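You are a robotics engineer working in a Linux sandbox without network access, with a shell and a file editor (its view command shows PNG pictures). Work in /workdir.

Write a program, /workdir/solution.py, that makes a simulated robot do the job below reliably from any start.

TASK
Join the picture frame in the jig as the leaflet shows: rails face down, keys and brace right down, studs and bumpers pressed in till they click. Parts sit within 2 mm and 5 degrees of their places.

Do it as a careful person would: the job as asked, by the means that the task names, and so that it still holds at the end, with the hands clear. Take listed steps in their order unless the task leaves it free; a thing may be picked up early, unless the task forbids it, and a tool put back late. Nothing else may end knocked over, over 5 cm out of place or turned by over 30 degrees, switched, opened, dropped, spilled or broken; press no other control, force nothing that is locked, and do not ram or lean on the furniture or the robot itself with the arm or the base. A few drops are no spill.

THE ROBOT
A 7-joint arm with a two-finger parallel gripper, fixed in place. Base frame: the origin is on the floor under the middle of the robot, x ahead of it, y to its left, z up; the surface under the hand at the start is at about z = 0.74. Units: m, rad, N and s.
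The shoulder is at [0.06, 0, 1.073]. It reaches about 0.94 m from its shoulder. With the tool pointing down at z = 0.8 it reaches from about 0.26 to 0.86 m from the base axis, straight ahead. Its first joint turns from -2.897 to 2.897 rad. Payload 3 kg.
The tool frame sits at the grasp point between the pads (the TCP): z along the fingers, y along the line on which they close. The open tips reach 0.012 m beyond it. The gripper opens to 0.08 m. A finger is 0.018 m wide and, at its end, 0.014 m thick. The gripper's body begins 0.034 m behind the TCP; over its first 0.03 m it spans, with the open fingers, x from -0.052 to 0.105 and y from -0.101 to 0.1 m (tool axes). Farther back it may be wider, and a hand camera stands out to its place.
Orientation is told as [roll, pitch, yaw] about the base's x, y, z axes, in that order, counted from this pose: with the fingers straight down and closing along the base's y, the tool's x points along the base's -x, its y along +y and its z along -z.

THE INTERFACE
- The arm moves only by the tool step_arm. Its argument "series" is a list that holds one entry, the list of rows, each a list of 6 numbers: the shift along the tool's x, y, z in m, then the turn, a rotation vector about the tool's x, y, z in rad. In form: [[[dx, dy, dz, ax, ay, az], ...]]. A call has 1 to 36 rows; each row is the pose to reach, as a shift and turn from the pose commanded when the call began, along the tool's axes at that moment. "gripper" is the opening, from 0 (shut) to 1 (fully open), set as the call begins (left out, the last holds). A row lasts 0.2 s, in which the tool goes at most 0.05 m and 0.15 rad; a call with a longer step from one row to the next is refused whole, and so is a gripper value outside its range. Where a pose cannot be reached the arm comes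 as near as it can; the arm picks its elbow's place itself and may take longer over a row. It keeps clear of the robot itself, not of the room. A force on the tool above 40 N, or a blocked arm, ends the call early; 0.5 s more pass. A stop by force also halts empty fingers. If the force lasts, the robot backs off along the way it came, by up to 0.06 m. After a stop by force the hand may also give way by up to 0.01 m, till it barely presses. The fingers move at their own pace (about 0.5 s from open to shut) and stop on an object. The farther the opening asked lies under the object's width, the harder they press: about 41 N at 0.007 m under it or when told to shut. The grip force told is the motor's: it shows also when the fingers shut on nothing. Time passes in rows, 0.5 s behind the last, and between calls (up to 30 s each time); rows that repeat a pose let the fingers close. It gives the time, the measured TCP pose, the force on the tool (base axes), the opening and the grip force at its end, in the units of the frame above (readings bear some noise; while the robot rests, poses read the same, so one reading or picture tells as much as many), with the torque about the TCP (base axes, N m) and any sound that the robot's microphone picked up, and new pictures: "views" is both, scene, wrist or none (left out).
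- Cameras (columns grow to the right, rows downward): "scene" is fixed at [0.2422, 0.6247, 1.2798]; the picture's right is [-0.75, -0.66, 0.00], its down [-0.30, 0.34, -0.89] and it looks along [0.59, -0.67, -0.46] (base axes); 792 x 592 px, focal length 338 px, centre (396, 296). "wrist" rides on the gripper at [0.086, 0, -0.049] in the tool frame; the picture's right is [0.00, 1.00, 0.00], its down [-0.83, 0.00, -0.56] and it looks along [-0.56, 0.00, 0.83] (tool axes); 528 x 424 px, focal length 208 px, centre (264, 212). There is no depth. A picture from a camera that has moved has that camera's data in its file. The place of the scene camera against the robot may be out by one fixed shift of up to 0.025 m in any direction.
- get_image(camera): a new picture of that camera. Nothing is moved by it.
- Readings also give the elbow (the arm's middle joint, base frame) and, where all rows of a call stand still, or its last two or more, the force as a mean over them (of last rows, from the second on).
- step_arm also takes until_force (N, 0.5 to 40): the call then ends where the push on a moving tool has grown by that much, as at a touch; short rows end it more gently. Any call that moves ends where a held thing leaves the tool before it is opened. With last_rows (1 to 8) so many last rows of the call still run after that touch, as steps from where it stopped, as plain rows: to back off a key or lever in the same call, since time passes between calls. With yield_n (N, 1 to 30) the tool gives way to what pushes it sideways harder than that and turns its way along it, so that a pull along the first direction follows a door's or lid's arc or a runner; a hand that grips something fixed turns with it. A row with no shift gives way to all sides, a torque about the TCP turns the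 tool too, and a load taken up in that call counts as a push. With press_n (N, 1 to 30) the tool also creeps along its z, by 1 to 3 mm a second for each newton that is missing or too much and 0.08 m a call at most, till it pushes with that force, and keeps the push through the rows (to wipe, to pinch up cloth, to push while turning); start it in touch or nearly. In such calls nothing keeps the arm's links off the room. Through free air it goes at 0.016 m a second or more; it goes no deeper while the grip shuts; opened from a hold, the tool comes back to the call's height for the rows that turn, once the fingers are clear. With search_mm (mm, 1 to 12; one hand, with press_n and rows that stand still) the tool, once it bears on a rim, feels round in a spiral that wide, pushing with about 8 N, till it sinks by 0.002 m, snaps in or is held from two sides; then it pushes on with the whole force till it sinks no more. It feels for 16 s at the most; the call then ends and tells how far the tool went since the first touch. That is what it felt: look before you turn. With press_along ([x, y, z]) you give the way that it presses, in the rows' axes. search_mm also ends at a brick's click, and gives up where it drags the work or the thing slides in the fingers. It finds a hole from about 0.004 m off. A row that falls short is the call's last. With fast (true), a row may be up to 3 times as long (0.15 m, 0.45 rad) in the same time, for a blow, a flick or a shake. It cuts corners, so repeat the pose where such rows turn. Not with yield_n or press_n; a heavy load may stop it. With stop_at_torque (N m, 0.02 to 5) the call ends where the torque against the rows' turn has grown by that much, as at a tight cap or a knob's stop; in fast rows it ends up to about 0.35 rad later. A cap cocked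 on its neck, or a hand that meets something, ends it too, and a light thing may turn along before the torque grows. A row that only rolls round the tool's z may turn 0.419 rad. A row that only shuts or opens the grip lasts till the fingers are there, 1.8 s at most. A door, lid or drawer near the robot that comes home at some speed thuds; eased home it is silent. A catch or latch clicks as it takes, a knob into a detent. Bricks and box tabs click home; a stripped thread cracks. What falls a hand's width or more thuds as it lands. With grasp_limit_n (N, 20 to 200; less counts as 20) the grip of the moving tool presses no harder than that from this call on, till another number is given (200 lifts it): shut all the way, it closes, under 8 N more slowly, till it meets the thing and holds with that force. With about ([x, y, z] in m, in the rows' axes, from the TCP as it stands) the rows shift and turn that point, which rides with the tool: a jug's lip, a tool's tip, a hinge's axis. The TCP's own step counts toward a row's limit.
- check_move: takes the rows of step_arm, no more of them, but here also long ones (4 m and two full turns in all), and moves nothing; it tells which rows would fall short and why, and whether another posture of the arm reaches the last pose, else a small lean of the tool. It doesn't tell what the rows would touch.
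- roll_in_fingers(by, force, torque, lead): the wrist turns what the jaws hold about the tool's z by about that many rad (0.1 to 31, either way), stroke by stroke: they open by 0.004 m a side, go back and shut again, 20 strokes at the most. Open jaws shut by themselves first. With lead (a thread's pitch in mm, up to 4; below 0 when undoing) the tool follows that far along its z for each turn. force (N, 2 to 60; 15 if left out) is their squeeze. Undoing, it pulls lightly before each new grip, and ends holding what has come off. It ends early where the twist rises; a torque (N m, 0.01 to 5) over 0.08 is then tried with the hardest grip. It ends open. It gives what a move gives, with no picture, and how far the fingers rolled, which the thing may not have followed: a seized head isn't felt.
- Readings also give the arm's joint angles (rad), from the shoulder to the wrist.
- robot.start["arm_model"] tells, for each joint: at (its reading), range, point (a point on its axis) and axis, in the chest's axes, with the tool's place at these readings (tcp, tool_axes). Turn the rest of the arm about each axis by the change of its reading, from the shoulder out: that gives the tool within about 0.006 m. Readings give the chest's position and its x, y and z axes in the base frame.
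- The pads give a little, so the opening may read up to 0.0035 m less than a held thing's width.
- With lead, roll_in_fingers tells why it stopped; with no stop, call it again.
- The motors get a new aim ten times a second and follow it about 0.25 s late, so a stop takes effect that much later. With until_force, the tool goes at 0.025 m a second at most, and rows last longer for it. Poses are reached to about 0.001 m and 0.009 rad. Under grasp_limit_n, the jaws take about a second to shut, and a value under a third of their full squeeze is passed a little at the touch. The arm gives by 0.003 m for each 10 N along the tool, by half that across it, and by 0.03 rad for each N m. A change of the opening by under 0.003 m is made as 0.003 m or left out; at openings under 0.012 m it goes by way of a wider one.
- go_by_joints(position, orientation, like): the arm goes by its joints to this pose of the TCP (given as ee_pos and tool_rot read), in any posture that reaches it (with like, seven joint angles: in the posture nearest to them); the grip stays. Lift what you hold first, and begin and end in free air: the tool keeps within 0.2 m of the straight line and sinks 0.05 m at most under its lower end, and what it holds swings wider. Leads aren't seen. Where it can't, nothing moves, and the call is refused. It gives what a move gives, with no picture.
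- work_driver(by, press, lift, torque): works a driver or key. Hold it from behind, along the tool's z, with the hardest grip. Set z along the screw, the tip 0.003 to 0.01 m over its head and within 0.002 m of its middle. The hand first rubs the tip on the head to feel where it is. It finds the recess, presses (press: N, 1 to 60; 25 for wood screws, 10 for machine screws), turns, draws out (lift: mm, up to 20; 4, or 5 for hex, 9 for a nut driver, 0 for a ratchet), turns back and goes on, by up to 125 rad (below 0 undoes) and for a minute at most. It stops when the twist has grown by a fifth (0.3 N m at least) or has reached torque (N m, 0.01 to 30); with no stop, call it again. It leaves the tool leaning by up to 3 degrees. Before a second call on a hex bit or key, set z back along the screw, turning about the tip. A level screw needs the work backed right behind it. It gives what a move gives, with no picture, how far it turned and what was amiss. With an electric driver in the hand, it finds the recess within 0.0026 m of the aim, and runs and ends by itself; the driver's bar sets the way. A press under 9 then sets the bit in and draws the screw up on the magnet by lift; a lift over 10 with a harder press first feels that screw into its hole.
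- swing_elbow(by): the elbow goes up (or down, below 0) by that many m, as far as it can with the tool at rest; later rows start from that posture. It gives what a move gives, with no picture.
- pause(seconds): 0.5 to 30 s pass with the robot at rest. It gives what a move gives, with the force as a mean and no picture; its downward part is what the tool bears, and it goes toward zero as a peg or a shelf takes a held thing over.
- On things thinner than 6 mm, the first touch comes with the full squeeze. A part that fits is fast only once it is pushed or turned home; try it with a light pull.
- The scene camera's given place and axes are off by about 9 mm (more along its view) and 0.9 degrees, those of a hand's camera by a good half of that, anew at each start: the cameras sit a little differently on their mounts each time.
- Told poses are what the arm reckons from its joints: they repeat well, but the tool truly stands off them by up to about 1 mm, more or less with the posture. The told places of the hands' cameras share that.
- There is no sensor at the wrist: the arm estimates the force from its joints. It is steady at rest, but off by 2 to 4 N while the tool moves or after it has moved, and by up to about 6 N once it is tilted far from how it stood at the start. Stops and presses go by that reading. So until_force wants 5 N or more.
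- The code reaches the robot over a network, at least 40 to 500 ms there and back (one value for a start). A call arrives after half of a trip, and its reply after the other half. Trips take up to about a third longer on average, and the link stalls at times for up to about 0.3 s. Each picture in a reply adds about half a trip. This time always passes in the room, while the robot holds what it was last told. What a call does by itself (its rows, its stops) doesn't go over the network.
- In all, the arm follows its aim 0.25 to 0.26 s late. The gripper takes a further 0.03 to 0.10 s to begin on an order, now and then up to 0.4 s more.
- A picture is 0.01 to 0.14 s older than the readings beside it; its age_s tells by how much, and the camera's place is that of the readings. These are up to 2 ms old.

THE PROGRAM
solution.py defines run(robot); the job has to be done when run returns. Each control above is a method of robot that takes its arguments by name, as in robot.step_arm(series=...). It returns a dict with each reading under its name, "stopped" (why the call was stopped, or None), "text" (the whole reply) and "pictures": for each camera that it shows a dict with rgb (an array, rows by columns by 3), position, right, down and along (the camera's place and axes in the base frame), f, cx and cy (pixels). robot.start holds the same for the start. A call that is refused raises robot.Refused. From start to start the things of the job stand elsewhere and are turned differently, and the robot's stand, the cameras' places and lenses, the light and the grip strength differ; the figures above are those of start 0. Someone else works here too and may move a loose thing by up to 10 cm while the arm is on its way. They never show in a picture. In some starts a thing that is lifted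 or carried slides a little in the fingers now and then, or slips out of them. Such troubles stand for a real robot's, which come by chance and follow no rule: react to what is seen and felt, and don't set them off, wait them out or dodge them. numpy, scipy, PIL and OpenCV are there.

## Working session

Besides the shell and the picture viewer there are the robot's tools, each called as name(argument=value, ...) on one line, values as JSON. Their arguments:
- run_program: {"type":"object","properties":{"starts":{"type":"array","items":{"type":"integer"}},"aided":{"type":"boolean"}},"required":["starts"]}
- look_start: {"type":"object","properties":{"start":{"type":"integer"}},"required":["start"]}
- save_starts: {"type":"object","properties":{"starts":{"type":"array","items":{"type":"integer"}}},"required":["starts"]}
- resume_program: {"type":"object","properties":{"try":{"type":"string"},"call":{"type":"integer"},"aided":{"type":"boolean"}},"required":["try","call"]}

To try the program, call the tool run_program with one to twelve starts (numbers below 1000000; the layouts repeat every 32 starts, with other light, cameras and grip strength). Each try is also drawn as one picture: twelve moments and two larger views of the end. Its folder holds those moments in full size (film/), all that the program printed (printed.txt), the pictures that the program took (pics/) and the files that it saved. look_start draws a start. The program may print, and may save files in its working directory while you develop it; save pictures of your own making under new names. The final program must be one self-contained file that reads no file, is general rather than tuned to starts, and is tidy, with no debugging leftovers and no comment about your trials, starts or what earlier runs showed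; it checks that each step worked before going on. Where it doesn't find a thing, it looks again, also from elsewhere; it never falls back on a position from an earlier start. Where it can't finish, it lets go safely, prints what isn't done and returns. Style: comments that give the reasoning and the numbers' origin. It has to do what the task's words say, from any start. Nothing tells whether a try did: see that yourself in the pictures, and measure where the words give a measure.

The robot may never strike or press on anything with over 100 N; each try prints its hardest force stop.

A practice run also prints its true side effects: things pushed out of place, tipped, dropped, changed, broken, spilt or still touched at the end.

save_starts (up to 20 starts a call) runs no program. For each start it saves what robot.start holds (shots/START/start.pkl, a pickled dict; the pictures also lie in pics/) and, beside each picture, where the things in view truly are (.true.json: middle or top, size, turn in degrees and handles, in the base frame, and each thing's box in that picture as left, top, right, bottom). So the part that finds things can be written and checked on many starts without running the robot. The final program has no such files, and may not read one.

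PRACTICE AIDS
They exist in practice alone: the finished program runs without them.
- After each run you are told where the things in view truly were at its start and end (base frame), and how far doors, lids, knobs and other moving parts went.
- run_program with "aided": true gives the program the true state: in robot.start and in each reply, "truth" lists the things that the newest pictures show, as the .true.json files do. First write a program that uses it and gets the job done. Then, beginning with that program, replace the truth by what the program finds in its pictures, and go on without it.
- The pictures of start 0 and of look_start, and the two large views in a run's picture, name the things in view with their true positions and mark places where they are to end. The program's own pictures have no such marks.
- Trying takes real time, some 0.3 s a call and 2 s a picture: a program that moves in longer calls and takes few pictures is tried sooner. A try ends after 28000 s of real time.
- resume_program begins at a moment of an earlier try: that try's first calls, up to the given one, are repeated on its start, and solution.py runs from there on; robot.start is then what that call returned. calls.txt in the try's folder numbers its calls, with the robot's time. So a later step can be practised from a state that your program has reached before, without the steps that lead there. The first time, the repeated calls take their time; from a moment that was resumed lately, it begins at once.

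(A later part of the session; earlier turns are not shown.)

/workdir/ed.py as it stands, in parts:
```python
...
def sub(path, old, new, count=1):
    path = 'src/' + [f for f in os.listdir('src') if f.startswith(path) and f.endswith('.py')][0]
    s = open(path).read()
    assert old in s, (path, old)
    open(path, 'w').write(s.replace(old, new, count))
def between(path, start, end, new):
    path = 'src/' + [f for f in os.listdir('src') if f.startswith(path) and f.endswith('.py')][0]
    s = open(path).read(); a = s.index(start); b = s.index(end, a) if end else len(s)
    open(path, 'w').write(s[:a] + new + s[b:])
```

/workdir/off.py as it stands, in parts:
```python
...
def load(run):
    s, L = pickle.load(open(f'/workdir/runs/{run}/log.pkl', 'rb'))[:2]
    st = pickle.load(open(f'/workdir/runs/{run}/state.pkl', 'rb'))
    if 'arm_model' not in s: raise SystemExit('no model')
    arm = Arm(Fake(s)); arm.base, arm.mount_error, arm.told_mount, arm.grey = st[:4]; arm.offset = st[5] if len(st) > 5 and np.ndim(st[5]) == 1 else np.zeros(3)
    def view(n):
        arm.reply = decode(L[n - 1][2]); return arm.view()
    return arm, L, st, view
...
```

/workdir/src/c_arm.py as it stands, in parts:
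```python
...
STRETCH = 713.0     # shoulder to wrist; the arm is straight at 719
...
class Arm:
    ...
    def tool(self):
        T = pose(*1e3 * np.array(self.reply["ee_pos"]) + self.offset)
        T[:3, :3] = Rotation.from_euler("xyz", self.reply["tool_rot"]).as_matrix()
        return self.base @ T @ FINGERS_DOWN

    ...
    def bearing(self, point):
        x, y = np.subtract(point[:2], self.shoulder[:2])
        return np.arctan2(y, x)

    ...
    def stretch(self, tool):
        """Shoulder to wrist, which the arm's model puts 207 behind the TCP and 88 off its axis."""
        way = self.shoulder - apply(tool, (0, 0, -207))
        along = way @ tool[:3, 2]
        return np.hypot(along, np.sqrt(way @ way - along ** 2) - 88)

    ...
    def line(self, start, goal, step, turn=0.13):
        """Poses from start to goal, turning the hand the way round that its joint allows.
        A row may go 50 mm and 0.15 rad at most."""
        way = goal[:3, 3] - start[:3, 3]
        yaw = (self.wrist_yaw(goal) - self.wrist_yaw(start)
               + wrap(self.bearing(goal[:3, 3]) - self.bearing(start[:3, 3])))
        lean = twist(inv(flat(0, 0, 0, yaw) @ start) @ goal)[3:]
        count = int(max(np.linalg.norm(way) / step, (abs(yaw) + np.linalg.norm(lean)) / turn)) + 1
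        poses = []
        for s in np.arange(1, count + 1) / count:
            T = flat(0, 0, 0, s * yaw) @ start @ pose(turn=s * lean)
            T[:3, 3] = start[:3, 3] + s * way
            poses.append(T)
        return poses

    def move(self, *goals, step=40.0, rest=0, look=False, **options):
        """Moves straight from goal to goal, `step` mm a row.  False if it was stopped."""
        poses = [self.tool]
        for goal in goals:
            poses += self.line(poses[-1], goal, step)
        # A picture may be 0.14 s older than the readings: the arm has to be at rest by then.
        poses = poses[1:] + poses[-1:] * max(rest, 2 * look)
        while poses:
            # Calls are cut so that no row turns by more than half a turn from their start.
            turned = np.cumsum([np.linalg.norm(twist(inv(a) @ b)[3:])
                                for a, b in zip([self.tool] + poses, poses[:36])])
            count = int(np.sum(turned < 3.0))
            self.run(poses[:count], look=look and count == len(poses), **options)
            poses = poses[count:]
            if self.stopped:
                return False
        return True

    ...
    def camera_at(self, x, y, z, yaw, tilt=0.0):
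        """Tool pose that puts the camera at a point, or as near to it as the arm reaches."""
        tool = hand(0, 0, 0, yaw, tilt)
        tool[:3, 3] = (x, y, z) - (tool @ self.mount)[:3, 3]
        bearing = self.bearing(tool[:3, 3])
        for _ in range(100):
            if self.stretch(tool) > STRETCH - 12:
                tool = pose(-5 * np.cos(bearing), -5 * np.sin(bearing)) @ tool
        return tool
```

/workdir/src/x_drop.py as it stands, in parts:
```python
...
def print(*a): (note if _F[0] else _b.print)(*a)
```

run_program(starts=[134,135,136,137,138,139,140,141,142,143,144,145], aided=false)

```text
start 134: the program ran to its end; ended at 691 s after 335 calls; force stops 0; side effects: none; picture: runs/034_start134/film.png
truly, at the start (base frame, m): bottom rail middle [0.635, 0.416, 0.759], turned 141.0 degrees; plain rail middle [0.625, 0.296, 0.759], turned 0.0 degrees; short rail middle [0.665, 0.221, 0.759], turned 0.0 degrees; short rail middle [0.698, -0.198, 0.759], turned 0.0 degrees; dovetail key middle [0.51, -0.415, 0.768], turned -90.0 degrees; dovetail key middle [0.56, -0.415, 0.768], turned -90.0 degrees; dovetail key middle [0.61, -0.415, 0.768], turned -90.0 degrees; dovetail key middle [0.66, -0.415, 0.768], turned -90.0 degrees; pine brace middle [0.756, -0.318, 0.756], turned 57.0 degrees; hanging stud middle [0.482, -0.233, 0.757], turned 168.0 degrees; rubber bumper middle [0.429, 0.229, 0.75], turned 24.0 degrees; hanging stud middle [0.531, -0.327, 0.757], turned 46.0 degrees; rubber bumper middle [0.515, 0.185, 0.764], turned -90.0 degrees; corner jig middle [0.605, -0.03, 0.759], turned -90.0 degrees; green work board middle [0.625, -0.03, 0.751], turned -90.0 degrees
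truly, at the end (base frame, m): bottom rail middle [0.536, -0.03, 0.771], turned -90.0 degrees; plain rail middle [0.675, -0.03, 0.771], turned 90.0 degrees; short rail middle [0.605, 0.068, 0.771], turned 180.0 degrees; short rail middle [0.605, -0.129, 0.771], turned 0.0 degrees; dovetail key middle [0.536, -0.129, 0.775], turned -44.0 degrees; dovetail key middle [0.536, 0.069, 0.775], turned -136.0 degrees; dovetail key middle [0.675, 0.068, 0.775], turned -44.0 degrees; dovetail key middle [0.675, -0.129, 0.775], turned -136.0 degrees; pine brace middle [0.605, -0.03, 0.775], turned -90.0 degrees; hanging stud middle [0.605, 0.071, 0.786], turned 176.0 degrees; rubber bumper middle [0.534, -0.092, 0.784], turned -23.0 degrees; hanging stud middle [0.605, -0.132, 0.786], turned -111.0 degrees; rubber bumper middle [0.534, 0.032, 0.784], turned -119.0 degrees; corner jig middle [0.605, -0.03, 0.759], turned -90.0 degrees; green work board middle [0.625, -0.03, 0.751], turned -90.0 degrees; joining leaflet middle [0.895, -0.03, 0.873], turned -90.0 degrees
Trying again: the part slipped out of the fingers.
Trying again: the part slipped out of the fingers.

start 135: the program ran to its end; ended at 691 s after 306 calls; force stops 0; side effects: none; picture: runs/034_start135/film.png
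truly, at the start (base frame, m): bottom rail middle [0.25, 0.775, 0.759], turned 45.0 degrees; plain rail middle [0.303, 0.722, 0.759], turned 45.0 degrees; short rail middle [0.396, 0.691, 0.759], turned -105.0 degrees; short rail middle [0.706, 0.39, 0.759], turned 45.0 degrees; dovetail key middle [0.725, 0.138, 0.768], turned -45.0 degrees; dovetail key middle [0.76, 0.174, 0.768], turned -45.0 degrees; dovetail key middle [0.795, 0.209, 0.768], turned -45.0 degrees; dovetail key middle [0.831, 0.244, 0.768], turned -45.0 degrees; pine brace middle [0.771, 0.326, 0.756], turned -45.0 degrees; hanging stud middle [0.556, 0.206, 0.752], turned -145.0 degrees; rubber bumper middle [0.232, 0.574, 0.759], turned 25.0 degrees; hanging stud middle [0.582, 0.161, 0.748], turned -172.0 degrees; rubber bumper middle [0.336, 0.472, 0.759], turned 19.0 degrees
truly, at the end (base frame, m): bottom rail middle [0.471, 0.429, 0.771], turned -45.0 degrees; plain rail middle [0.569, 0.527, 0.771], turned 135.0 degrees; short rail middle [0.45, 0.548, 0.771], turned -135.0 degrees; short rail middle [0.59, 0.408, 0.771], turned 45.0 degrees; dovetail key middle [0.541, 0.359, 0.775], turned 1.0 degrees; dovetail key middle [0.401, 0.499, 0.775], turned -92.0 degrees; dovetail key middle [0.499, 0.596, 0.775], turned 2.0 degrees; dovetail key middle [0.639, 0.457, 0.775], turned -92.0 degrees; pine brace middle [0.52, 0.477, 0.775], turned -45.0 degrees; hanging stud middle [0.448, 0.549, 0.786], turned 161.0 degrees; rubber bumper middle [0.513, 0.383, 0.784], turned 25.0 degrees; hanging stud middle [0.592, 0.406, 0.786], turned -56.0 degrees; rubber bumper middle [0.425, 0.471, 0.784], turned 18.0 degrees; corner jig middle [0.52, 0.478, 0.759], turned -45.0 degrees; green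 work board middle [0.534, 0.492, 0.751], turned -45.0 degrees; joining leaflet middle [0.724, 0.682, 0.873], turned -45.0 degrees

start 136: the program ran to its end; ended at 703 s after 311 calls; force stops 0; side effects: none; picture: runs/034_start136/film.png
truly, at the start (base frame, m): bottom rail middle [0.25, 0.775, 0.759], turned 45.0 degrees; plain rail middle [0.303, 0.722, 0.759], turned 45.0 degrees; short rail middle [0.385, 0.697, 0.759], turned 45.0 degrees; short rail middle [0.706, 0.39, 0.759], turned 45.0 degrees; dovetail key middle [0.725, 0.138, 0.768], turned -45.0 degrees; dovetail key middle [0.76, 0.173, 0.768], turned -45.0 degrees; dovetail key middle [0.795, 0.209, 0.768], turned -45.0 degrees; dovetail key middle [0.831, 0.244, 0.768], turned -45.0 degrees; pine brace middle [0.795, 0.305, 0.756], turned -45.0 degrees; hanging stud middle [0.527, 0.198, 0.748], turned -4.0 degrees; rubber bumper middle [0.269, 0.601, 0.764], turned -45.0 degrees; hanging stud middle [0.67, 0.14, 0.757], turned 41.0 degrees; rubber bumper middle [0.296, 0.527, 0.759], turned -87.0 degrees
truly, at the end (base frame, m): bottom rail middle [0.472, 0.429, 0.771], turned -45.0 degrees; plain rail middle [0.569, 0.526, 0.771], turned 135.0 degrees; short rail middle [0.451, 0.547, 0.771], turned -135.0 degrees; short rail middle [0.59, 0.407, 0.771], turned 45.0 degrees; dovetail key middle [0.402, 0.499, 0.775], turned -90.0 degrees; dovetail key middle [0.542, 0.358, 0.775], turned 0.0 degrees; dovetail key middle [0.5, 0.596, 0.775], turned 0.0 degrees; dovetail key middle [0.639, 0.456, 0.775], turned -92.0 degrees; pine brace middle [0.521, 0.477, 0.775], turned -45.0 degrees; hanging stud middle [0.449, 0.549, 0.786], turned 145.0 degrees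; rubber bumper middle [0.514, 0.383, 0.784], turned -75.0 degrees; hanging stud middle [0.592, 0.405, 0.786], turned -41.0 degrees; rubber bumper middle [0.426, 0.471, 0.784], turned -102.0 degrees; corner jig middle [0.52, 0.477, 0.759], turned -45.0 degrees; green work board middle [0.534, 0.492, 0.751], turned -45.0 degrees; joining leaflet middle [0.725, 0.682, 0.873], turned -45.0 degrees
Trying again: the bottom rail is not where it was.

start 137: the program ran to its end; ended at 658 s after 310 calls; force stops 0; side effects: none; picture: runs/034_start137/film.png
truly, at the start (base frame, m): bottom rail middle [0.286, 0.74, 0.759], turned 45.0 degrees; plain rail middle [0.312, 0.666, 0.759], turned 51.0 degrees; short rail middle [0.423, 0.643, 0.759], turned -120.0 degrees; short rail middle [0.742, 0.354, 0.759], turned 45.0 degrees; dovetail key middle [0.76, 0.103, 0.768], turned -45.0 degrees; dovetail key middle [0.795, 0.138, 0.768], turned -45.0 degrees; dovetail key middle [0.831, 0.173, 0.768], turned -45.0 degrees; dovetail key middle [0.866, 0.209, 0.768], turned -45.0 degrees; pine brace middle [0.822, 0.286, 0.756], turned -2.0 degrees; hanging stud middle [0.6, 0.133, 0.748], turned -130.0 degrees; rubber bumper middle [0.22, 0.534, 0.75], turned -116.0 degrees; hanging stud middle [0.707, 0.177, 0.757], turned 69.0 degrees; rubber bumper middle [0.303, 0.482, 0.75], turned 180.0 degrees; corner jig middle [0.555, 0.442, 0.759], turned -45.0 degrees; green work board middle [0.569, 0.456, 0.751], turned -45.0 degrees
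truly, at the end (base frame, m): bottom rail middle [0.507, 0.393, 0.771], turned -45.0 degrees; plain rail middle [0.604, 0.491, 0.771], turned 135.0 degrees; short rail middle [0.485, 0.512, 0.771], turned -135.0 degrees; short rail middle [0.626, 0.372, 0.771], turned 45.0 degrees; dovetail key middle [0.577, 0.323, 0.775], turned 1.0 degrees; dovetail key middle [0.437, 0.463, 0.775], turned -90.0 degrees; dovetail key middle [0.534, 0.561, 0.775], turned 0.0 degrees; dovetail key middle [0.674, 0.421, 0.775], turned -91.0 degrees; pine brace middle [0.555, 0.442, 0.775], turned 135.0 degrees; hanging stud middle [0.484, 0.514, 0.786], turned 111.0 degrees; rubber bumper middle [0.549, 0.347, 0.784], turned -146.0 degrees; hanging stud middle [0.627, 0.37, 0.786], turned -38.0 degrees; rubber bumper middle [0.461, 0.435, 0.784], turned 164.0 degrees; corner jig middle [0.555, 0.442, 0.759], turned -45.0 degrees; green work board middle [0.569, 0.456, 0.751], turned -45.0 degrees; joining leaflet middle [0.76, 0.647, 0.873], turned -45.0 degrees
Trying again: the bottom rail is not where it was.

start 138: the program ran to its end; ended at 617 s after 295 calls; force stops 0; side effects: none; picture: runs/034_start138/film.png
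truly, at the start (base frame, m): bottom rail middle [0.675, 0.321, 0.759], turned 0.0 degrees; plain rail middle [0.675, 0.246, 0.759], turned 0.0 degrees; short rail middle [0.715, 0.171, 0.759], turned 0.0 degrees; short rail middle [0.725, -0.274, 0.759], turned 0.0 degrees; dovetail key middle [0.56, -0.465, 0.768], turned -90.0 degrees; dovetail key middle [0.61, -0.465, 0.768], turned -90.0 degrees; dovetail key middle [0.66, -0.465, 0.768], turned -90.0 degrees; dovetail key middle [0.71, -0.465, 0.768], turned -90.0 degrees; pine brace middle [0.763, -0.414, 0.756], turned -179.0 degrees; hanging stud middle [0.519, -0.321, 0.757], turned 48.0 degrees; rubber bumper middle [0.565, 0.185, 0.764], turned -90.0 degrees; hanging stud middle [0.569, -0.391, 0.757], turned -101.0 degrees; rubber bumper middle [0.485, 0.153, 0.75], turned 135.0 degrees; corner jig middle [0.655, -0.08, 0.759], turned -90.0 degrees; green work board middle [0.675, -0.08, 0.751], turned -90.0 degrees
truly, at the end (base frame, m): bottom rail middle [0.586, -0.08, 0.771], turned -90.0 degrees; plain rail middle [0.725, -0.08, 0.771], turned 90.0 degrees; short rail middle [0.655, 0.019, 0.771], turned 180.0 degrees; short rail middle [0.655, -0.178, 0.771], turned 0.0 degrees; dovetail key middle [0.586, -0.178, 0.775], turned -44.0 degrees; dovetail key middle [0.586, 0.019, 0.775], turned -135.0 degrees; dovetail key middle [0.724, 0.019, 0.775], turned -42.0 degrees; dovetail key middle [0.724, -0.179, 0.775], turned 43.0 degrees; pine brace middle [0.655, -0.08, 0.775], turned 90.0 degrees; hanging stud middle [0.655, 0.022, 0.786], turned 51.0 degrees; rubber bumper middle [0.583, -0.142, 0.784], turned -120.0 degrees; hanging stud middle [0.655, -0.181, 0.786], turned -73.0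 degrees; rubber bumper middle [0.583, -0.018, 0.784], turned 118.0 degrees; corner jig middle [0.655, -0.08, 0.759], turned -90.0 degrees; green work board middle [0.675, -0.08, 0.751], turned -90.0 degrees; joining leaflet middle [0.948, -0.078, 0.873], turned -89.0 degrees

start 139: the program ran to its end; ended at 616 s after 308 calls; force stops 0; side effects: none; picture: runs/034_start139/film.png
truly, at the start (base frame, m): bottom rail middle [0.677, 0.403, 0.759], turned -168.0 degrees; plain rail middle [0.675, 0.296, 0.759], turned 0.0 degrees; short rail middle [0.703, 0.202, 0.759], turned 169.0 degrees; short rail middle [0.725, -0.224, 0.759], turned 0.0 degrees; dovetail key middle [0.56, -0.415, 0.768], turned -90.0 degrees; dovetail key middle [0.61, -0.415, 0.768], turned -90.0 degrees; dovetail key middle [0.66, -0.415, 0.768], turned -90.0 degrees; dovetail key middle [0.71, -0.415, 0.768], turned -90.0 degrees; pine brace middle [0.725, -0.315, 0.756], turned -90.0 degrees; hanging stud middle [0.48, -0.191, 0.748], turned -163.0 degrees; rubber bumper middle [0.565, 0.235, 0.764], turned -90.0 degrees; hanging stud middle [0.53, -0.283, 0.757], turned 177.0 degrees; rubber bumper middle [0.53, 0.175, 0.758], turned -86.0 degrees
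truly, at the end (base frame, m): bottom rail middle [0.586, -0.03, 0.771], turned -90.0 degrees; plain rail middle [0.725, -0.03, 0.771], turned 90.0 degrees; short rail middle [0.655, 0.069, 0.771], turned 180.0 degrees; short rail middle [0.655, -0.129, 0.771], turned 0.0 degrees; dovetail key middle [0.586, -0.129, 0.775], turned -44.0 degrees; dovetail key middle [0.586, 0.069, 0.775], turned -135.0 degrees; dovetail key middle [0.724, 0.069, 0.775], turned -45.0 degrees; dovetail key middle [0.724, -0.129, 0.775], turned -137.0 degrees; pine brace middle [0.655, -0.03, 0.775], turned -90.0 degrees; hanging stud middle [0.655, 0.072, 0.786], turned 52.0 degrees; rubber bumper middle [0.584, -0.092, 0.784], turned -135.0 degrees; hanging stud middle [0.655, -0.132, 0.786], turned -80.0 degrees; rubber bumper middle [0.583, 0.032, 0.784], turned 148.0 degrees; corner jig middle [0.655, -0.03, 0.759], turned -90.0 degrees; green work board middle [0.675, -0.03, 0.751], turned -90.0 degrees; joining leaflet middle [0.949, -0.029, 0.873], turned -90.0 degrees
Trying again: the brace is not where it was.

start 140: the program ran to its end; ended at 677 s after 326 calls; force stops 0; side effects: none; picture: runs/034_start140/film.png
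truly, at the start (base frame, m): bottom rail middle [0.625, 0.421, 0.759], turned 0.0 degrees; plain rail middle [0.625, 0.346, 0.759], turned 0.0 degrees; short rail middle [0.665, 0.271, 0.759], turned 0.0 degrees; short rail middle [0.675, -0.174, 0.759], turned 0.0 degrees; dovetail key middle [0.51, -0.365, 0.768], turned -90.0 degrees; dovetail key middle [0.56, -0.365, 0.768], turned -90.0 degrees; dovetail key middle [0.61, -0.365, 0.768], turned -90.0 degrees; dovetail key middle [0.66, -0.365, 0.768], turned -90.0 degrees; pine brace middle [0.675, -0.265, 0.756], turned -90.0 degrees; hanging stud middle [0.406, -0.161, 0.748], turned 170.0 degrees; rubber bumper middle [0.45, 0.209, 0.75], turned -93.0 degrees; hanging stud middle [0.445, -0.29, 0.752], turned 145.0 degrees; rubber bumper middle [0.428, 0.147, 0.75], turned 7.0 degrees; corner jig middle [0.605, 0.02, 0.759], turned -90.0 degrees; green work board middle [0.625, 0.02, 0.751], turned -90.0 degrees
truly, at the end (base frame, m): bottom rail middle [0.536, 0.02, 0.771], turned -90.0 degrees; plain rail middle [0.674, 0.02, 0.771], turned 90.0 degrees; short rail middle [0.605, 0.119, 0.771], turned 180.0 degrees; short rail middle [0.605, -0.079, 0.771], turned 0.0 degrees; dovetail key middle [0.536, -0.079, 0.775], turned -46.0 degrees; dovetail key middle [0.536, 0.119, 0.775], turned -136.0 degrees; dovetail key middle [0.674, 0.12, 0.775], turned -44.0 degrees; dovetail key middle [0.674, -0.079, 0.775], turned -133.0 degrees; pine brace middle [0.605, 0.02, 0.775], turned -90.0 degrees; hanging stud middle [0.605, 0.122, 0.786], turned -58.0 degrees; rubber bumper middle [0.534, 0.082, 0.784], turned -108.0 degrees; hanging stud middle [0.605, -0.082, 0.786], turned -61.0 degrees;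 rubber bumper middle [0.534, -0.042, 0.784], turned -16.0 degrees; corner jig middle [0.605, 0.02, 0.759], turned -90.0 degrees; green work board middle [0.625, 0.02, 0.751], turned -90.0 degrees; joining leaflet middle [0.895, 0.02, 0.873], turned -90.0 degrees
Trying again: the short rail is not where it was.

start 141: the program ran to its end; ended at 581 s after 278 calls; force stops 0; side effects: none; picture: runs/034_start141/film.png
truly, at the start (base frame, m): bottom rail middle [0.625, 0.421, 0.759], turned 0.0 degrees; plain rail middle [0.625, 0.346, 0.759], turned 0.0 degrees; short rail middle [0.665, 0.271, 0.759], turned 0.0 degrees; short rail middle [0.699, -0.178, 0.759], turned 12.0 degrees; pine brace middle [0.77, -0.315, 0.756], turned -57.0 degrees; hanging stud middle [0.515, -0.19, 0.766], turned -90.0 degrees; rubber bumper middle [0.532, 0.195, 0.759], turned 82.0 degrees; hanging stud middle [0.515, -0.24, 0.766], turned -90.0 degrees; rubber bumper middle [0.473, 0.13, 0.759], turned 106.0 degrees; corner jig middle [0.605, 0.02, 0.759], turned -90.0 degrees; green work board middle [0.625, 0.02, 0.751], turned -90.0 degrees; joining leaflet middle [0.899, 0.061, 0.873], turned -91.0 degrees
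truly, at the end (base frame, m): bottom rail middle [0.536, 0.02, 0.771], turned -90.0 degrees; plain rail middle [0.674, 0.02, 0.771], turned 90.0 degrees; short rail middle [0.605, 0.119, 0.771], turned 180.0 degrees; short rail middle [0.605, -0.079, 0.771], turned 0.0 degrees; dovetail key middle [0.536, -0.079, 0.775], turned -45.0 degrees; dovetail key middle [0.536, 0.119, 0.775], turned -136.0 degrees; dovetail key middle [0.674, 0.119, 0.775], turned -45.0 degrees; dovetail key middle [0.674, -0.079, 0.775], turned -135.0 degrees; pine brace middle [0.605, 0.02, 0.775], turned -90.0 degrees; hanging stud middle [0.605, 0.122, 0.786], turned -60.0 degrees; rubber bumper middle [0.534, -0.042, 0.784], turned 7.0 degrees; hanging stud middle [0.605, -0.081, 0.786], turned -60.0 degrees; rubber bumper middle [0.534, 0.082, 0.784], turned 122.0 degrees; corner jig middle [0.605, 0.02, 0.759], turned -90.0 degrees; green work board middle [0.625, 0.02, 0.751], turned -90.0 degrees; joining leaflet middle [0.899, 0.061, 0.873], turned -91.0 degrees

start 142: the program ran to its end; ended at 744 s after 330 calls; force stops 0; side effects: none; picture: runs/034_start142/film.png
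truly, at the start (base frame, m): bottom rail middle [0.621, 0.291, 0.759], turned -165.0 degrees; plain rail middle [0.625, 0.196, 0.759], turned 0.0 degrees; short rail middle [0.665, 0.121, 0.759], turned 0.0 degrees; short rail middle [0.675, -0.324, 0.759], turned 0.0 degrees; dovetail key middle [0.51, -0.515, 0.768], turned -90.0 degrees; dovetail key middle [0.56, -0.515, 0.768], turned -90.0 degrees; dovetail key middle [0.61, -0.515, 0.768], turned -90.0 degrees; dovetail key middle [0.66, -0.515, 0.768], turned -90.0 degrees; pine brace middle [0.714, -0.425, 0.756], turned 77.0 degrees; hanging stud middle [0.482, -0.338, 0.757], turned 157.0 degrees; rubber bumper middle [0.416, 0.126, 0.75], turned -25.0 degrees; hanging stud middle [0.442, -0.436, 0.748], turned -83.0 degrees; rubber bumper middle [0.421, 0.047, 0.75], turned 27.0 degrees
truly, at the end (base frame, m): bottom rail middle [0.537, -0.131, 0.771], turned -90.0 degrees; plain rail middle [0.675, -0.13, 0.771], turned 90.0 degrees; short rail middle [0.606, -0.031, 0.771], turned -180.0 degrees; short rail middle [0.606, -0.23, 0.771], turned 0.0 degrees; dovetail key middle [0.537, -0.23, 0.775], turned -44.0 degrees; dovetail key middle [0.537, -0.032, 0.775], turned -136.0 degrees; dovetail key middle [0.675, -0.031, 0.775], turned -45.0 degrees; dovetail key middle [0.675, -0.23, 0.775], turned -136.0 degrees; pine brace middle [0.606, -0.13, 0.775], turned 90.0 degrees; hanging stud middle [0.606, -0.029, 0.786], turned 71.0 degrees; rubber bumper middle [0.534, -0.193, 0.784], turned -78.0 degrees; hanging stud middle [0.606, -0.232, 0.786], turned -114.0 degrees; rubber bumper middle [0.534, -0.069, 0.784], turned 12.0 degrees; corner jig middle [0.605, -0.13, 0.759], turned -90.0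 degrees; green work board middle [0.625, -0.13, 0.751], turned -90.0 degrees; joining leaflet middle [0.895, -0.13, 0.873], turned -90.0 degrees
Trying again: the plain rail does not sit right.
Trying again: the part slipped out of the fingers.

start 143: the program ran to its end; ended at 651 s after 309 calls; force stops 0; side effects: none; picture: runs/034_start143/film.png
truly, at the start (base frame, m): bottom rail middle [0.68, 0.391, 0.759], turned 170.0 degrees; plain rail middle [0.675, 0.296, 0.759], turned 0.0 degrees; short rail middle [0.714, 0.227, 0.759], turned -170.0 degrees; short rail middle [0.725, -0.224, 0.759], turned 0.0 degrees; dovetail key middle [0.56, -0.415, 0.768], turned -90.0 degrees; dovetail key middle [0.61, -0.415, 0.768], turned -90.0 degrees; dovetail key middle [0.66, -0.415, 0.768], turned -90.0 degrees; dovetail key middle [0.71, -0.415, 0.768], turned -90.0 degrees; pine brace middle [0.823, -0.309, 0.756], turned 133.0 degrees; hanging stud middle [0.565, -0.24, 0.766], turned -90.0 degrees; rubber bumper middle [0.523, 0.186, 0.759], turned 31.0 degrees; hanging stud middle [0.542, -0.316, 0.757], turned -173.0 degrees; rubber bumper middle [0.573, 0.128, 0.759], turned -168.0 degrees; corner jig middle [0.655, -0.03, 0.759], turned -90.0 degrees; green work board middle [0.675, -0.03, 0.751], turned -90.0 degrees
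truly, at the end (base frame, m): bottom rail middle [0.586, -0.031, 0.771], turned -90.0 degrees; plain rail middle [0.725, -0.03, 0.771], turned 90.0 degrees; short rail middle [0.655, 0.068, 0.771], turned 180.0 degrees; short rail middle [0.655, -0.13, 0.771], turned 0.0 degrees; dovetail key middle [0.586, -0.13, 0.775], turned -43.0 degrees; dovetail key middle [0.586, 0.068, 0.775], turned -137.0 degrees; dovetail key middle [0.724, 0.068, 0.775], turned -42.0 degrees; dovetail key middle [0.724, -0.129, 0.775], turned -135.0 degrees; pine brace middle [0.655, -0.031, 0.775], turned -90.0 degrees; hanging stud middle [0.655, 0.071, 0.786], turned -45.0 degrees; rubber bumper middle [0.583, -0.093, 0.784], turned 16.0 degrees; hanging stud middle [0.655, -0.132, 0.786], turned -66.0 degrees; rubber bumper middle [0.583, 0.031, 0.784], turned 133.0 degrees; corner jig middle [0.655, -0.03, 0.759], turned -90.0 degrees; green work board middle [0.675, -0.03, 0.751], turned -90.0 degrees; joining leaflet middle [0.945, -0.03, 0.873], turned -90.0 degrees
Trying again: the part slipped out of the fingers.

start 144: the program ran to its end; ended at 935 s after 447 calls; force stops 0; side effects: none; picture: runs/034_start144/film.png
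truly, at the start (base frame, m): bottom rail middle [0.215, 0.81, 0.759], turned 45.0 degrees; plain rail middle [0.268, 0.757, 0.759], turned 45.0 degrees; short rail middle [0.349, 0.733, 0.759], turned 45.0 degrees; short rail middle [0.671, 0.425, 0.759], turned 45.0 degrees; dovetail key middle [0.689, 0.174, 0.768], turned -45.0 degrees; dovetail key middle [0.725, 0.209, 0.768], turned -45.0 degrees; dovetail key middle [0.76, 0.244, 0.768], turned -45.0 degrees; dovetail key middle [0.795, 0.28, 0.768], turned -45.0 degrees; pine brace middle [0.735, 0.361, 0.756], turned -45.0 degrees; hanging stud middle [0.548, 0.248, 0.757], turned 66.0 degrees; rubber bumper middle [0.194, 0.569, 0.75], turned -113.0 degrees; hanging stud middle [0.646, 0.156, 0.757], turned 176.0 degrees; rubber bumper middle [0.277, 0.502, 0.75], turned 39.0 degrees; corner jig middle [0.484, 0.513, 0.759], turned -45.0 degrees; green work board middle [0.498, 0.527, 0.751], turned -45.0 degrees
truly, at the end (base frame, m): bottom rail middle [0.436, 0.463, 0.771], turned -45.0 degrees; plain rail middle [0.534, 0.562, 0.771], turned 135.0 degrees; short rail middle [0.415, 0.583, 0.771], turned -135.0 degrees; short rail middle [0.554, 0.443, 0.771], turned 45.0 degrees; dovetail key middle [0.506, 0.394, 0.775], turned 1.0 degrees; dovetail key middle [0.464, 0.632, 0.775], turned 0.0 degrees; dovetail key middle [0.604, 0.492, 0.775], turned -90.0 degrees; pine brace middle [0.485, 0.513, 0.775], turned -45.0 degrees; hanging stud middle [0.651, 0.372, 0.757], turned 67.0 degrees; green work board middle [0.498, 0.527, 0.751], turned -45.0 degrees; corner jig middle [0.484, 0.513, 0.759], turned -45.0 degrees; joining leaflet middle [0.689, 0.718, 0.873], turned -45.0 degrees
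Trying again: the part slipped out of the fingers.
Trying again: a move was refused: row 1 steps farther than a row can; nothing moved.
Trying again: a move was refused: row 1 steps farther than a row can; nothing moved.
Trying again: a move was refused: row 1 steps farther than a row can; nothing moved.
Trying again: a move was refused: row 1 steps farther than a row can; nothing moved.
Trying again: a move was refused: row 1 steps farther than a row can; nothing moved.
Trying again: a move was refused: row 1 steps farther than a row can; nothing moved.
Trying again: a move was refused: row 1 steps farther than a row can; nothing moved.
Trying again: a move was refused: row 1 steps farther than a row can; nothing moved.
Trying again: a move was refused: row 1 steps farther than a row can; nothing moved.
Trying again: a move was refused: row 1 steps farther than a row can; nothing moved.
Trying again: a move was refused: row 1 steps farther than a row can; nothing moved.
Trying again: a move was refused: row 1 steps farther than a row can; nothing moved.
Trying again: the part slipped out of the fingers.
Giving up: the stud would not go in.  Not done: stud, bumper, bumper

start 145: the program ran to its end; ended at 592 s after 300 calls; force stops 0; side effects: none; picture: runs/034_start145/film.png
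truly, at the start (base frame, m): bottom rail middle [0.18, 0.846, 0.759], turned 45.0 degrees; plain rail middle [0.233, 0.793, 0.759], turned 45.0 degrees; short rail middle [0.314, 0.768, 0.759], turned 45.0 degrees; short rail middle [0.636, 0.46, 0.759], turned 45.0 degrees; dovetail key middle [0.654, 0.209, 0.768], turned -45.0 degrees; dovetail key middle [0.689, 0.244, 0.768], turned -45.0 degrees; dovetail key middle [0.725, 0.279, 0.768], turned -45.0 degrees; dovetail key middle [0.76, 0.315, 0.768], turned -45.0 degrees; pine brace middle [0.732, 0.424, 0.756], turned -57.0 degrees; hanging stud middle [0.516, 0.306, 0.757], turned -111.0 degrees; rubber bumper middle [0.195, 0.636, 0.759], turned 16.0 degrees; hanging stud middle [0.596, 0.318, 0.757], turned -21.0 degrees; rubber bumper middle [0.231, 0.601, 0.759], turned 144.0 degrees
truly, at the end (base frame, m): bottom rail middle [0.4, 0.5, 0.771], turned -45.0 degrees; plain rail middle [0.498, 0.598, 0.771], turned 135.0 degrees; short rail middle [0.379, 0.618, 0.771], turned -135.0 degrees; short rail middle [0.519, 0.478, 0.771], turned 45.0 degrees; dovetail key middle [0.33, 0.57, 0.775], turned -91.0 degrees; dovetail key middle [0.47, 0.43, 0.775], turned 0.0 degrees; dovetail key middle [0.428, 0.667, 0.775], turned 3.0 degrees; dovetail key middle [0.568, 0.527, 0.775], turned -90.0 degrees; pine brace middle [0.449, 0.548, 0.775], turned -45.0 degrees; hanging stud middle [0.377, 0.62, 0.786], turned 152.0 degrees; rubber bumper middle [0.442, 0.454, 0.784], turned 121.0 degrees; hanging stud middle [0.521, 0.477, 0.786], turned -39.0 degrees; rubber bumper middle [0.354, 0.542, 0.784], turned 129.0 degrees; corner jig middle [0.449, 0.548, 0.759], turned -45.0 degrees; green work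 board middle [0.463, 0.562, 0.751], turned -45.0 degrees; joining leaflet middle [0.654, 0.753, 0.873], turned -45.0 degrees
```

```bash
cd /workdir && grep -n "MISHAP" runs/034_start144/notes.txt | cut -c1-110 | head -4; n=$(grep -n "MISHAP" runs/034_start144/notes.txt | head -1 | cut -d: -f1); sed -n "$((n-14)),$((n+75))p" runs/034_start144/notes.txt | grep -v "  fit" | cut -c1-190
```

```text
295:#121 MISHAP the part slipped out of the fingers 
615:#270 MISHAP a move was refused: row 1 steps farther than a row can; nothing moved 
641:#283 MISHAP a move was refused: row 1 steps farther than a row can; nothing moved 
681:#298 MISHAP a move was refused: row 1 steps farther than a row can; nothing moved 
#114 hold key direct [-0.   -0.    5.51] yaw 29.89 tilt 0.00 open 34.00 cost 0.83
#115   run 4 [384.89 -95.31  61.56] -> [385.09 -94.52  62.05] [-0.40 1.80 0.80] 79.90 {}  []
#115 relocate key [384.89 -95.31  19.06] -> key [384.76 -95.31  18.68] 0.11 up 1.000 0.88
#115 hold key direct [-0.   -0.    5.51] yaw 29.77 tilt 0.00 open 34.00 cost 0.83
#116   run 1 [385.09 -94.52  62.05] -> [385.01 -94.87  61.75] [-1.40 1.80 0.40] 33.70 {'gripper': 0.4250364675891447}  []
#117   run 2 [384.76 -95.31  47.09] -> [384.37 -95.9   47.15] [-0.60 3.20 0.20] 33.70 {}  []
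#118   run 7 [384.76 -95.31  31.18] -> [385.15 -95.09  31.55] [-0.70 3.80 1.40] 33.70 {'until_force': 8}  []
#119   run 4 [385.15 -95.09  31.55] -> [385.08 -95.16  31.45] [-1.30 3.20 1.90] 19.00 {'gripper': 0.0}  []
#119 grip 19.00 20.00 26.20 [-0.15 -0.32 -0.27  0.    0.    0.  ]
#120   run 5 [385.08 -95.16  43.45] -> [385.08 -95.19  44.05] [0.20 2.50 0.00] 19.00 {}  []
#120   held [0.88 0.9  0.9 ] 0
#120 in hand key 1.00 [-0. -0. -0.] [0. 0. 0.] []
#121   run 12 [ 41.75 -17.16  66.83] -> [306.   -77.67  53.1 ] [0.20 3.00 0.10] 0.00 {} stopped in row 4: the held thing left the tool; th []
#121 MISHAP the part slipped out of the fingers 
#121 checkpoint
#122   run 1 [306.   -77.67  80.  ] -> [305.51 -77.93  79.  ] [-0.20 2.10 -0.20] 0.00 {}  []
#123   run 6 [302.27 -77.99 199.35] -> [302.35 -78.37 200.5 ] [-0.40 3.10 0.20] 79.90 {'gripper': 1.0}  []
#124   run 5 [332.27  12.01 199.35] -> [332.15  12.49 199.07] [-0.80 2.70 0.20] 79.90 {'gripper': 1.0}  []
#124 refresh brace [284.82  69.99   6.95] [284.72  69.4    7.32] 0.82
#124 found key [385.27 -95.43  19.14] 179.67 up 1.00 0.79 True
#124 found key [384.76   4.86  19.06] 178.91 up 1.00 0.77 True
#124 hold key direct [-0.  -0.   5.5] yaw 29.37 tilt 0.00 open 34.00 cost 0.83
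#125   run 6 [381.89 -18.26  69.97] -> [381.61 -18.86  70.6 ] [-1.40 1.10 1.60] 79.90 {'gripper': 1.0}  []
#125 relocate key [385.27 -95.43  19.14] -> key [385.31 -95.57  19.2 ] -0.05 up 1.000 0.85
#125 hold key direct [-0.01 -0.    5.5 ] yaw 29.66 tilt 0.00 open 34.00 cost 0.83
#126   run 4 [385.31 -95.57  61.71] -> [385.15 -95.57  60.95] [-1.70 3.00 -0.10] 79.90 {}  []
#126 relocate key [385.31 -95.57  19.2 ] -> key [385.04 -95.56  18.52] -0.34 up 1.000 0.83
#126 hold key direct [-0.  -0.   5.5] yaw 29.35 tilt 0.00 open 34.00 cost 0.83
#127   run 1 [385.15 -95.57  60.95] -> [385.15 -95.43  61.15] [-1.60 3.00 0.10] 34.00 {'gripper': 0.42500207713228094}  []
#128   run 2 [385.04 -95.56  47.12] -> [385.29 -94.98  47.75] [0.40 1.20 -0.10] 34.00 {}  []
#129   run 7 [385.04 -95.56  31.03] -> [385.43 -95.8   30.05] [0.10 3.80 -0.20] 34.00 {'until_force': 8}  []
#130   run 4 [385.43 -95.8   30.05] -> [385.36 -95.87  30.05] [0.10 3.80 0.10] 19.00 {'gripper': 0.0}  []
#130 grip 19.00 20.00 26.40 [ 0.31 -0.32  0.98 -0.   -0.    0.  ]
#131   run 5 [385.36 -95.87  42.05] -> [385.36 -95.89  42.55] [0.60 0.00 -0.50] 19.00 {}  []
#131   held [0.88 0.91 0.91] 0
#131 in hand key 1.00 [ 0.  0. -0.] [ 0. -0. -0.] []
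#132   run 12 [ 41.75 -17.16  66.83] -> [ 41.07 -18.65  65.66] [-0.40 2.40 0.50] 19.00 {}  []
#132   jig [ 0.07 -0.15] -0.50 1.00 34
#132   rail bottom rail [-0.1  -0.42] -1.05 1.00 50
#132   rail short rail [-0.03  0.39] -0.86 1.00 36
#132 SEATED key [0. 0. 0.] 0.12
#132   held [0.82 0.83 0.83] 0
#132 in hand key 1.00 [ 0. -0.  0.] [-0.  0.  0.] []
#132   place [-0.44 -0.3 ] [-0.34  0.3 ]
#133   run 2 [ 98.95 -69.5   59.03] -> [ 99.41 -69.21  60.05] [-0.50 3.20 -1.10] 19.00 {}  []
#134   run 4 [ 98.95 -69.5   55.53] -> [ 99.05 -69.56  55.55] [1.00 4.30 1.10] 19.00 {}  []
#134   hover 2.50 0.23
#135   run 3 [ 98.95 -69.5   53.03] -> [ 98.77 -69.69  52.85] [-0.30 1.70 1.00] 19.00 {}  []
#135   hover 0 0.34
#136   run 7 [ 98.95 -69.5   46.04] -> [ 98.98 -69.61  46.15] [-0.10 2.90 0.90] 19.00 {'until_force': 7}  []
#136 left key 0.11 [0.1  0.06] []
#137   run 4 [ 98.98 -69.61  46.15] -> [ 99.12 -69.61  46.25] [-0.20 2.80 1.10] 25.20 {'gripper': 0.3125}  []
#138   run 3 [ 99.12 -69.61  71.25] -> [ 98.7  -69.66  70.75] [-0.10 3.00 -0.90] 25.20 {}  []
#139   run 7 [ 99. -69.  64.] -> [ 99.13 -68.09  64.45] [-0.30 1.20 0.70] 0.00 {'gripper': 0.0}  []
#140   run 15 [ 99. -69.  42.] -> [ 99.27 -69.04  44.75] [-0.80 1.70 0.80] 0.00 {'until_force': 6} stopped in row 15: the force on the tool changed b []
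#140 touch -0.25
#141   run 6 [ 99.27 -69.04  74.75] -> [ 99.55 -69.24  74.25] [0.80 1.90 0.60] 0.00 {}  []
#142   run 4 [95.17  8.14 81.83] -> [95.02  7.76 82.  ] [0.70 0.70 1.30] 79.90 {'gripper': 1.0}  []
#142   jig [-0.19 -0.1 ] 0.02 1.00 52
#142 SEATED key [0. 0. 0.] 1.00
#142 checkpoint
#142 hold key direct [ 0.  -0.   5.5] yaw 23.18 tilt 0.00 open 34.00 cost 2.30
#143   run 10 [380.32  53.81  69.86] -> [379.83  55.11  70.94] [0.30 2.00 0.40] 79.90 {'gripper': 1.0}  []
#143 relocate key [384.66  54.99  19.03] -> key [384.87  54.62  18.99] 179.95 up 1.000 0.87
#143 hold key direct [0.  0.  5.5] yaw 24.21 tilt 0.00 open 34.00 cost 2.26
#144   run 6 [384.87  54.62  61.49] -> [384.56  54.33  61.84] [-0.50 1.70 0.10] 79.90 {}  []
#144 relocate key [384.87  54.62  18.99] -> key [384.94  54.69  18.89] -179.92 up 1.000 0.89
#144 hold key direct [0.  0.  5.5] yaw 24.34 tilt 0.00 open 34.00 cost 2.28
#145   run 1 [384.56  54.33  61.84] -> [384.56  54.33  61.84] [-0.50 1.60 0.10] 34.00 {'gripper': 0.4250119883993356}  []
#146   run 2 [384.94  54.69  47.02] -> [384.63  54.71  47.24] [-0.50 1.20 0.80] 34.00 {}  []
#147   run 7 [384.94  54.69  31.4 ] -> [385.62  55.03  31.04] [0.30 3.00 2.40] 34.00 {'until_force': 8}  []
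#148   run 4 [385.62  55.03  31.04] -> [385.62  55.03  31.14] [0.20 2.90 2.40] 19.00 {'gripper': 0.0}  []
#148 grip 19.00 20.00 26.10 [-0.34 -0.68  0.26  0.    0.    0.  ]
#149   run 5 [385.62  55.03  43.14] -> [385.9   55.    43.14] [-0.70 2.00 0.70] 19.00 {}  []
#149   held [0.74 0.87 0.87] 1
#149 in hand key 1.00 [ 0.   0.  -0.5] [-0.01  0.56  0.  ] []
#150   run 10 [149.71 116.32  66.83] -> [148.77 116.12  66.7 ] [-1.50 3.40 0.30] 19.00 {}  []
#150   jig [0.18 0.34] 0.05 1.00 32
#150   rail plain rail [-0.33 -0.27] 0.29 1.00 29
#150   rail short rail [ 0.12 -0.23] -2.08 1.00 28
#150   held [0.81 0.82 0.82] 0
```

```bash
cd /workdir && sed -n "580,682p" runs/034_start144/notes.txt | grep -v -E "  fit|  held|in hand" | cut -c1-165 | head -75; python3 - <<'E' 2>&1 | tail -20
from off import *
arm, L, st, view = load('034_start144')
for n in range(264, 271):
    name, k, r = L[n - 1]
    print(n, name, np.round(r['joint angles'], 2), r['tool_rot'], (r['stopped'] or '')[:60])
E
```

```text
#249 hold stud indirect [1.11 0.   9.26] yaw 160.02 tilt -29.79 open 29.60 cost 1.97
#250   run 1 [ 358.79 -142.92   45.56] -> [ 358.79 -142.92   45.66] [-1.00 0.20 0.80] 29.20 {'gripper': 0.36999999955349805}  []
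#251   run 2 [ 359.46 -143.34   36.71] -> [ 359.99 -143.54   36.66] [0.70 2.10 0.40] 29.20 {}  []
#252   run 9 [ 359.46 -143.34   16.39] -> [ 359.21 -142.87   16.66] [-1.90 -0.10 2.70] 29.20 {'until_force': 8}  []
#253   run 4 [ 359.21 -142.87   16.66] -> [ 359.42 -142.94   16.66] [-1.80 0.10 2.60] 15.00 {'gripper': 0.0}  []
#253 grip 15.00 15.60 25.80 [ 0.07 -0.33 -0.35 -0.   -0.    0.  ]
#254   run 3 [ 359.42 -142.94   28.66] -> [ 359.71 -143.24   28.06] [0.30 1.40 2.40] 15.00 {}  []
#254 checkpoint
#254 lay down stud True [258.45  30.    16.97] -74.13 -29.79
#255   run 24 [282.08 -10.42  46.  ] -> [280.8  -10.34  46.83] [-1.30 3.70 -1.00] 15.00 {}  []
#256   run 8 [258.45  30.    28.97] -> [258.91  29.7   29.41] [-0.30 2.00 0.40] 15.00 {}  []
#257   run 9 [258.45  30.    16.67] -> [257.99  30.22  17.01] [-0.10 2.20 0.50] 15.00 {'until_force': 6}  []
#258   run 4 [257.99  30.22  17.01] -> [257.99  29.8   15.71] [-0.40 1.80 0.10] 28.90 {'gripper': 0.3625}  []
#259   run 3 [257.99  29.8   40.71] -> [258.35  30.24  41.41] [-0.80 2.30 -1.30] 28.90 {}  []
#260   run 1 [258.35  30.24  80.  ] -> [258.78  29.6   80.31] [-1.90 2.90 -1.80] 28.90 {}  []
#261   run 15 [258.78   0.   150.  ] -> [259.06   0.12 150.05] [-0.90 3.70 -0.30] 28.90 {}  []
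#262   elbow [ 0.5   0.63  0.    1.61 -0.    0.9  -0.01] [0.49 0.63 0.01 1.61 -0.01 0.91 -0.01] 
#262 hold stud direct [-5.82 -0.    6.25] yaw -73.81 tilt 45.26 open 29.60 cost 3.12
#263   run 13 [327.14  33.83  59.43] -> [326.95  33.28  58.61] [-0.60 2.10 -0.80] 79.90 {'gripper': 1.0}  []
#263 relocate stud [250.   30.    7.8] -> stud [248.51  31.52   7.67] -0.48 up -0.000 0.68
#263 hold stud direct [-5.92 -0.    6.35] yaw -74.91 tilt 45.26 open 29.60 cost 2.77
#264   run 9 [261.15  31.31  46.34] -> [261.25  31.43  46.81] [0.20 0.40 1.70] 79.90 {}  []
#264 relocate stud [248.51  31.52   7.67] -> stud [248.84  31.72   7.67] 179.72 up 0.001 0.66
#264 hold stud direct [-5.91 -0.    6.34] yaw -74.49 tilt 45.26 open 29.60 cost 3.03
#265   run 1 [261.25  31.43  46.81] -> [261.25  31.43  46.71] [0.20 0.40 1.70] 29.90 {'gripper': 0.36999999999929384}  []
#266   run 2 [261.49  31.6   36.59] -> [261.39  31.59  35.91] [0.00 1.70 1.80] 29.90 {}  []
#267   run 8 [261.49  31.6   16.34] -> [261.46  31.7   16.71] [0.20 0.00 2.60] 29.90 {'until_force': 8}  []
#268   run 4 [261.46  31.7   16.71] -> [261.67  31.77  16.91] [0.40 0.30 2.70] 14.60 {'gripper': 0.0}  []
#268 grip 14.60 15.60 26.10 [ 0.28  0.17 -0.53  0.    0.    0.  ]
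#269   run 5 [261.67  31.77  28.91] -> [261.32  31.67  29.21] [-1.00 1.50 1.60] 14.60 {}  []
#270   run 29 [47.29 -0.39 65.49] -> [225.8   23.94  53.91] [-1.10 2.60 -0.70] 14.60 {}  [('out of reach, approached as far as the arm can', 'row 6 (row 6: the arm i
#270 MISHAP a move was refused: row 1 steps farther than a row can; nothing moved 
#270 checkpoint
#270 lay down stud True [262.9   30.    17.33] -73.79 45.84
#271   run 6 [262.9   30.    29.33] -> [263.93  30.04  30.11] [1.20 2.50 1.70] 14.60 {}  []
#272   run 9 [262.9   30.    17.03] -> [262.58  30.14  17.01] [-0.90 2.20 -1.00] 14.60 {'until_force': 6}  []
#273   run 4 [262.58  30.14  17.01] -> [262.58  30.    17.11] [-1.60 2.70 0.90] 28.60 {'gripper': 0.35750000000000004}  []
#274   run 3 [262.58  30.    42.11] -> [262.59  30.09  41.31] [0.40 2.70 3.00] 28.60 {}  []
#275   run 1 [262.59  30.09  80.  ] -> [262.81  29.66  80.21] [0.60 2.00 0.00] 28.60 {}  []
#275 hold stud direct [-5.82 -0.    6.25] yaw -73.81 tilt 45.26 open 29.60 cost 3.12
#276   run 9 [327.14  33.83  59.43] -> [327.02  34.34  59.51] [-0.80 1.60 0.30] 79.90 {'gripper': 1.0}  []
#276 relocate stud [250.   30.    7.8] -> stud [249.7   28.96   7.77] 0.63 up -0.000 0.72
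#276 hold stud direct [-5.84 -0.    6.27] yaw -72.55 tilt 45.26 open 29.60 cost 3.54
#277   run 9 [262.35  29.24  46.34] -> [262.37  28.74  46.01] [1.20 1.60 2.90] 79.90 {}  []
#277 relocate stud [249.7   28.96   7.77] -> stud [249.89  29.18   7.67] -178.92 up 0.000 0.68
#277 hold stud direct [-5.91 -0.    6.34] yaw -73.21 tilt 45.26 open 29.60 cost 3.27
#278   run 1 [262.37  28.74  46.01] -> [262.37  28.74  45.91] [1.00 1.50 2.90] 29.20 {'gripper': 0.3699999999996353}  []
#279   run 2 [262.53  29.31  36.59] -> [262.23  29.18  36.81] [-1.40 0.50 1.40] 29.20 {}  []
#280   run 9 [262.53  29.31  16.34] -> [262.58  29.57  17.11] [-1.30 0.80 1.60] 29.20 {'until_force': 8}  []
#281   run 4 [262.58  29.57  17.11] -> [262.51  29.5   16.71] [-0.90 0.90 1.00] 14.60 {'gripper': 0.0}  []
#281 grip 14.60 15.60 26.60 [ 0.28  0.19 -0.25  0.   -0.   -0.  ]
#282   run 5 [262.51  29.5   28.71] -> [263.01  29.97  28.41] [-0.60 2.40 0.30] 14.60 {}  []
#283   run 29 [47.45 -0.55 65.39] -> [231.67  23.01  53.6 ] [0.70 1.60 1.10] 14.60 {}  [('out of reach, approached as far as the arm can', 'row 6 (row 6: the arm is 
#283 MISHAP a move was refused: row 1 steps farther than a row can; nothing moved 
#283 checkpoint
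#283 lay down stud True [262.56  30.    17.26] -73.81 44.69
#284   run 5 [262.56  30.    29.26] -> [262.66  29.76  29.61] [0.70 1.80 1.70] 14.60 {}  []
#285   run 9 [262.56  30.    16.96] -> [262.66  30.35  17.11] [-1.30 2.40 1.30] 14.60 {'until_force': 6}  []
#286   run 4 [262.66  30.35  17.11] -> [262.65  30.21  17.01] [-1.40 2.40 1.40] 28.60 {'gripper': 0.35750000000000004}  []
#287   run 3 [262.65  30.21  42.01] -> [262.8   30.87  42.41] [-0.50 0.70 -0.10] 28.60 {}  []
#288   run 1 [262.8   30.87  80.  ] -> [263.02  29.74  78.11] [-1.50 1.90 1.50] 28.60 {}  []
#289   run 21 [-58.83  12.14 131.83] -> [-58.96  13.16 134.04] [-0.40 2.40 -2.20] 79.90 {'gripper': 1.0}  []
#290   run 5 [ 51.17  12.14 131.83] -> [ 51.84  11.24 131.91] [-2.00 2.80 0.00] 79.90 {'gripper': 1.0}  []
#290   jig [-0.09  0.08] -0.31 1.00 58
#290 SEATED bottom rail [ 0.27 -0.2   0.02] [-0.   -0.   -0.01] 0.97
#290 SEATED plain rail [-0.46 -0.52  0.02] [-0.    0.    0.04] 0.96
#290 SEATED short rail [0.1  0.42 0.02] [-0.  0. -0.] 0.97
#290 SEATED short rail [ 0.27 -0.03  0.  ] [ 0.   -0.   -0.21] 0.91
#290 SEATED key [0. 0. 0.] 1.00
#290 SEATED key [0. 0. 0.] 1.00
#290 SEATED key [0. 0. 0.] 1.00
#290 SEATED key [0. 0. 0.] 1.00
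#290 SEATED brace [-0.13 -0.31  0.01] [-0.   -0.   -0.13] 1.00
#290 SEATED stud [ 0.75 -0.01 -0.01] [ 0.   -0.02 -0.  ] 0.78
#290 hold stud direct [-5.82 -0.    6.25] yaw -73.81 tilt 45.26 open 29.60 cost 3.12
264 step_arm [0.26 1.2  0.13 0.93 0.58 1.43 0.92] [-0.002, 0.785, -0.797] 
265 step_arm [0.26 1.2  0.13 0.93 0.57 1.43 0.92] [-0.002, 0.785, -0.797] 
266 step_arm [0.26 1.24 0.14 0.89 0.57 1.44 0.93] [-0.007, 0.792, -0.801] 
267 step_arm [0.26 1.29 0.14 0.84 0.57 1.43 0.92] [-0.009, 0.792, -0.801] 
268 step_arm [0.26 1.29 0.14 0.84 0.57 1.43 0.92] [-0.009, 0.792, -0.801] 
269 step_arm [0.26 1.26 0.14 0.87 0.57 1.44 0.92] [-0.009, 0.792, -0.801] 
270 step_arm [0.39 1.43 0.12 0.44 0.33 1.78 0.76] [-0.007, 0.672, -0.34] 
```

```bash
cd /workdir && grep -c "out of reach" runs/0{25,30,32,34}*/notes.txt | grep -v ":0"; python3 - <<'E'
from ed import *
sub('c_', '''        """Poses from start to goal, turning the hand the way round that its joint allows.
        A row may go 50 mm and 0.15 rad at most."""
''', '''        """Poses from start to goal, turning the hand the way round that its joint allows.
        A row may go 50 mm and 0.15 rad at most."""
        # A tilted hand swings the wrist outward as it turns, so the way may have to bend inward.
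        limit = max(STRETCH - 6, self.stretch(start), self.stretch(goal))
''')
sub('c_', "            poses.append(T)\n", "            poses.append(self.within_reach(T, limit))\n")
sub('c_', "step=40.0", "step=36.0")
between('c_', "        bearing = self.bearing(tool[:3, 3])\n        for _ in range(100):", "        return tool", "XXX")
E
grep -n -B6 -A4 XXX src/c_arm.py; cat ed.py
```

```text
runs/034_start144/notes.txt:13
187-        return self.move(*way, goal, **options)
188-
189-    def camera_at(self, x, y, z, yaw, tilt=0.0):
190-        """Tool pose that puts the camera at a point, or as near to it as the arm reaches."""
191-        tool = hand(0, 0, 0, yaw, tilt)
192-        tool[:3, 3] = (x, y, z) - (tool @ self.mount)[:3, 3]
193:XXX        return tool
import os; os.chdir('/workdir')
def sub(path, old, new, count=1):
    path = 'src/' + [f for f in os.listdir('src') if f.startswith(path) and f.endswith('.py')][0]
    s = open(path).read()
    assert old in s, (path, old)
    open(path, 'w').write(s.replace(old, new, count))
def between(path, start, end, new):
    path = 'src/' + [f for f in os.listdir('src') if f.startswith(path) and f.endswith('.py')][0]
    s = open(path).read(); a = s.index(start); b = s.index(end, a) if end else len(s)
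    open(path, 'w').write(s[:a] + new + s[b:])
```

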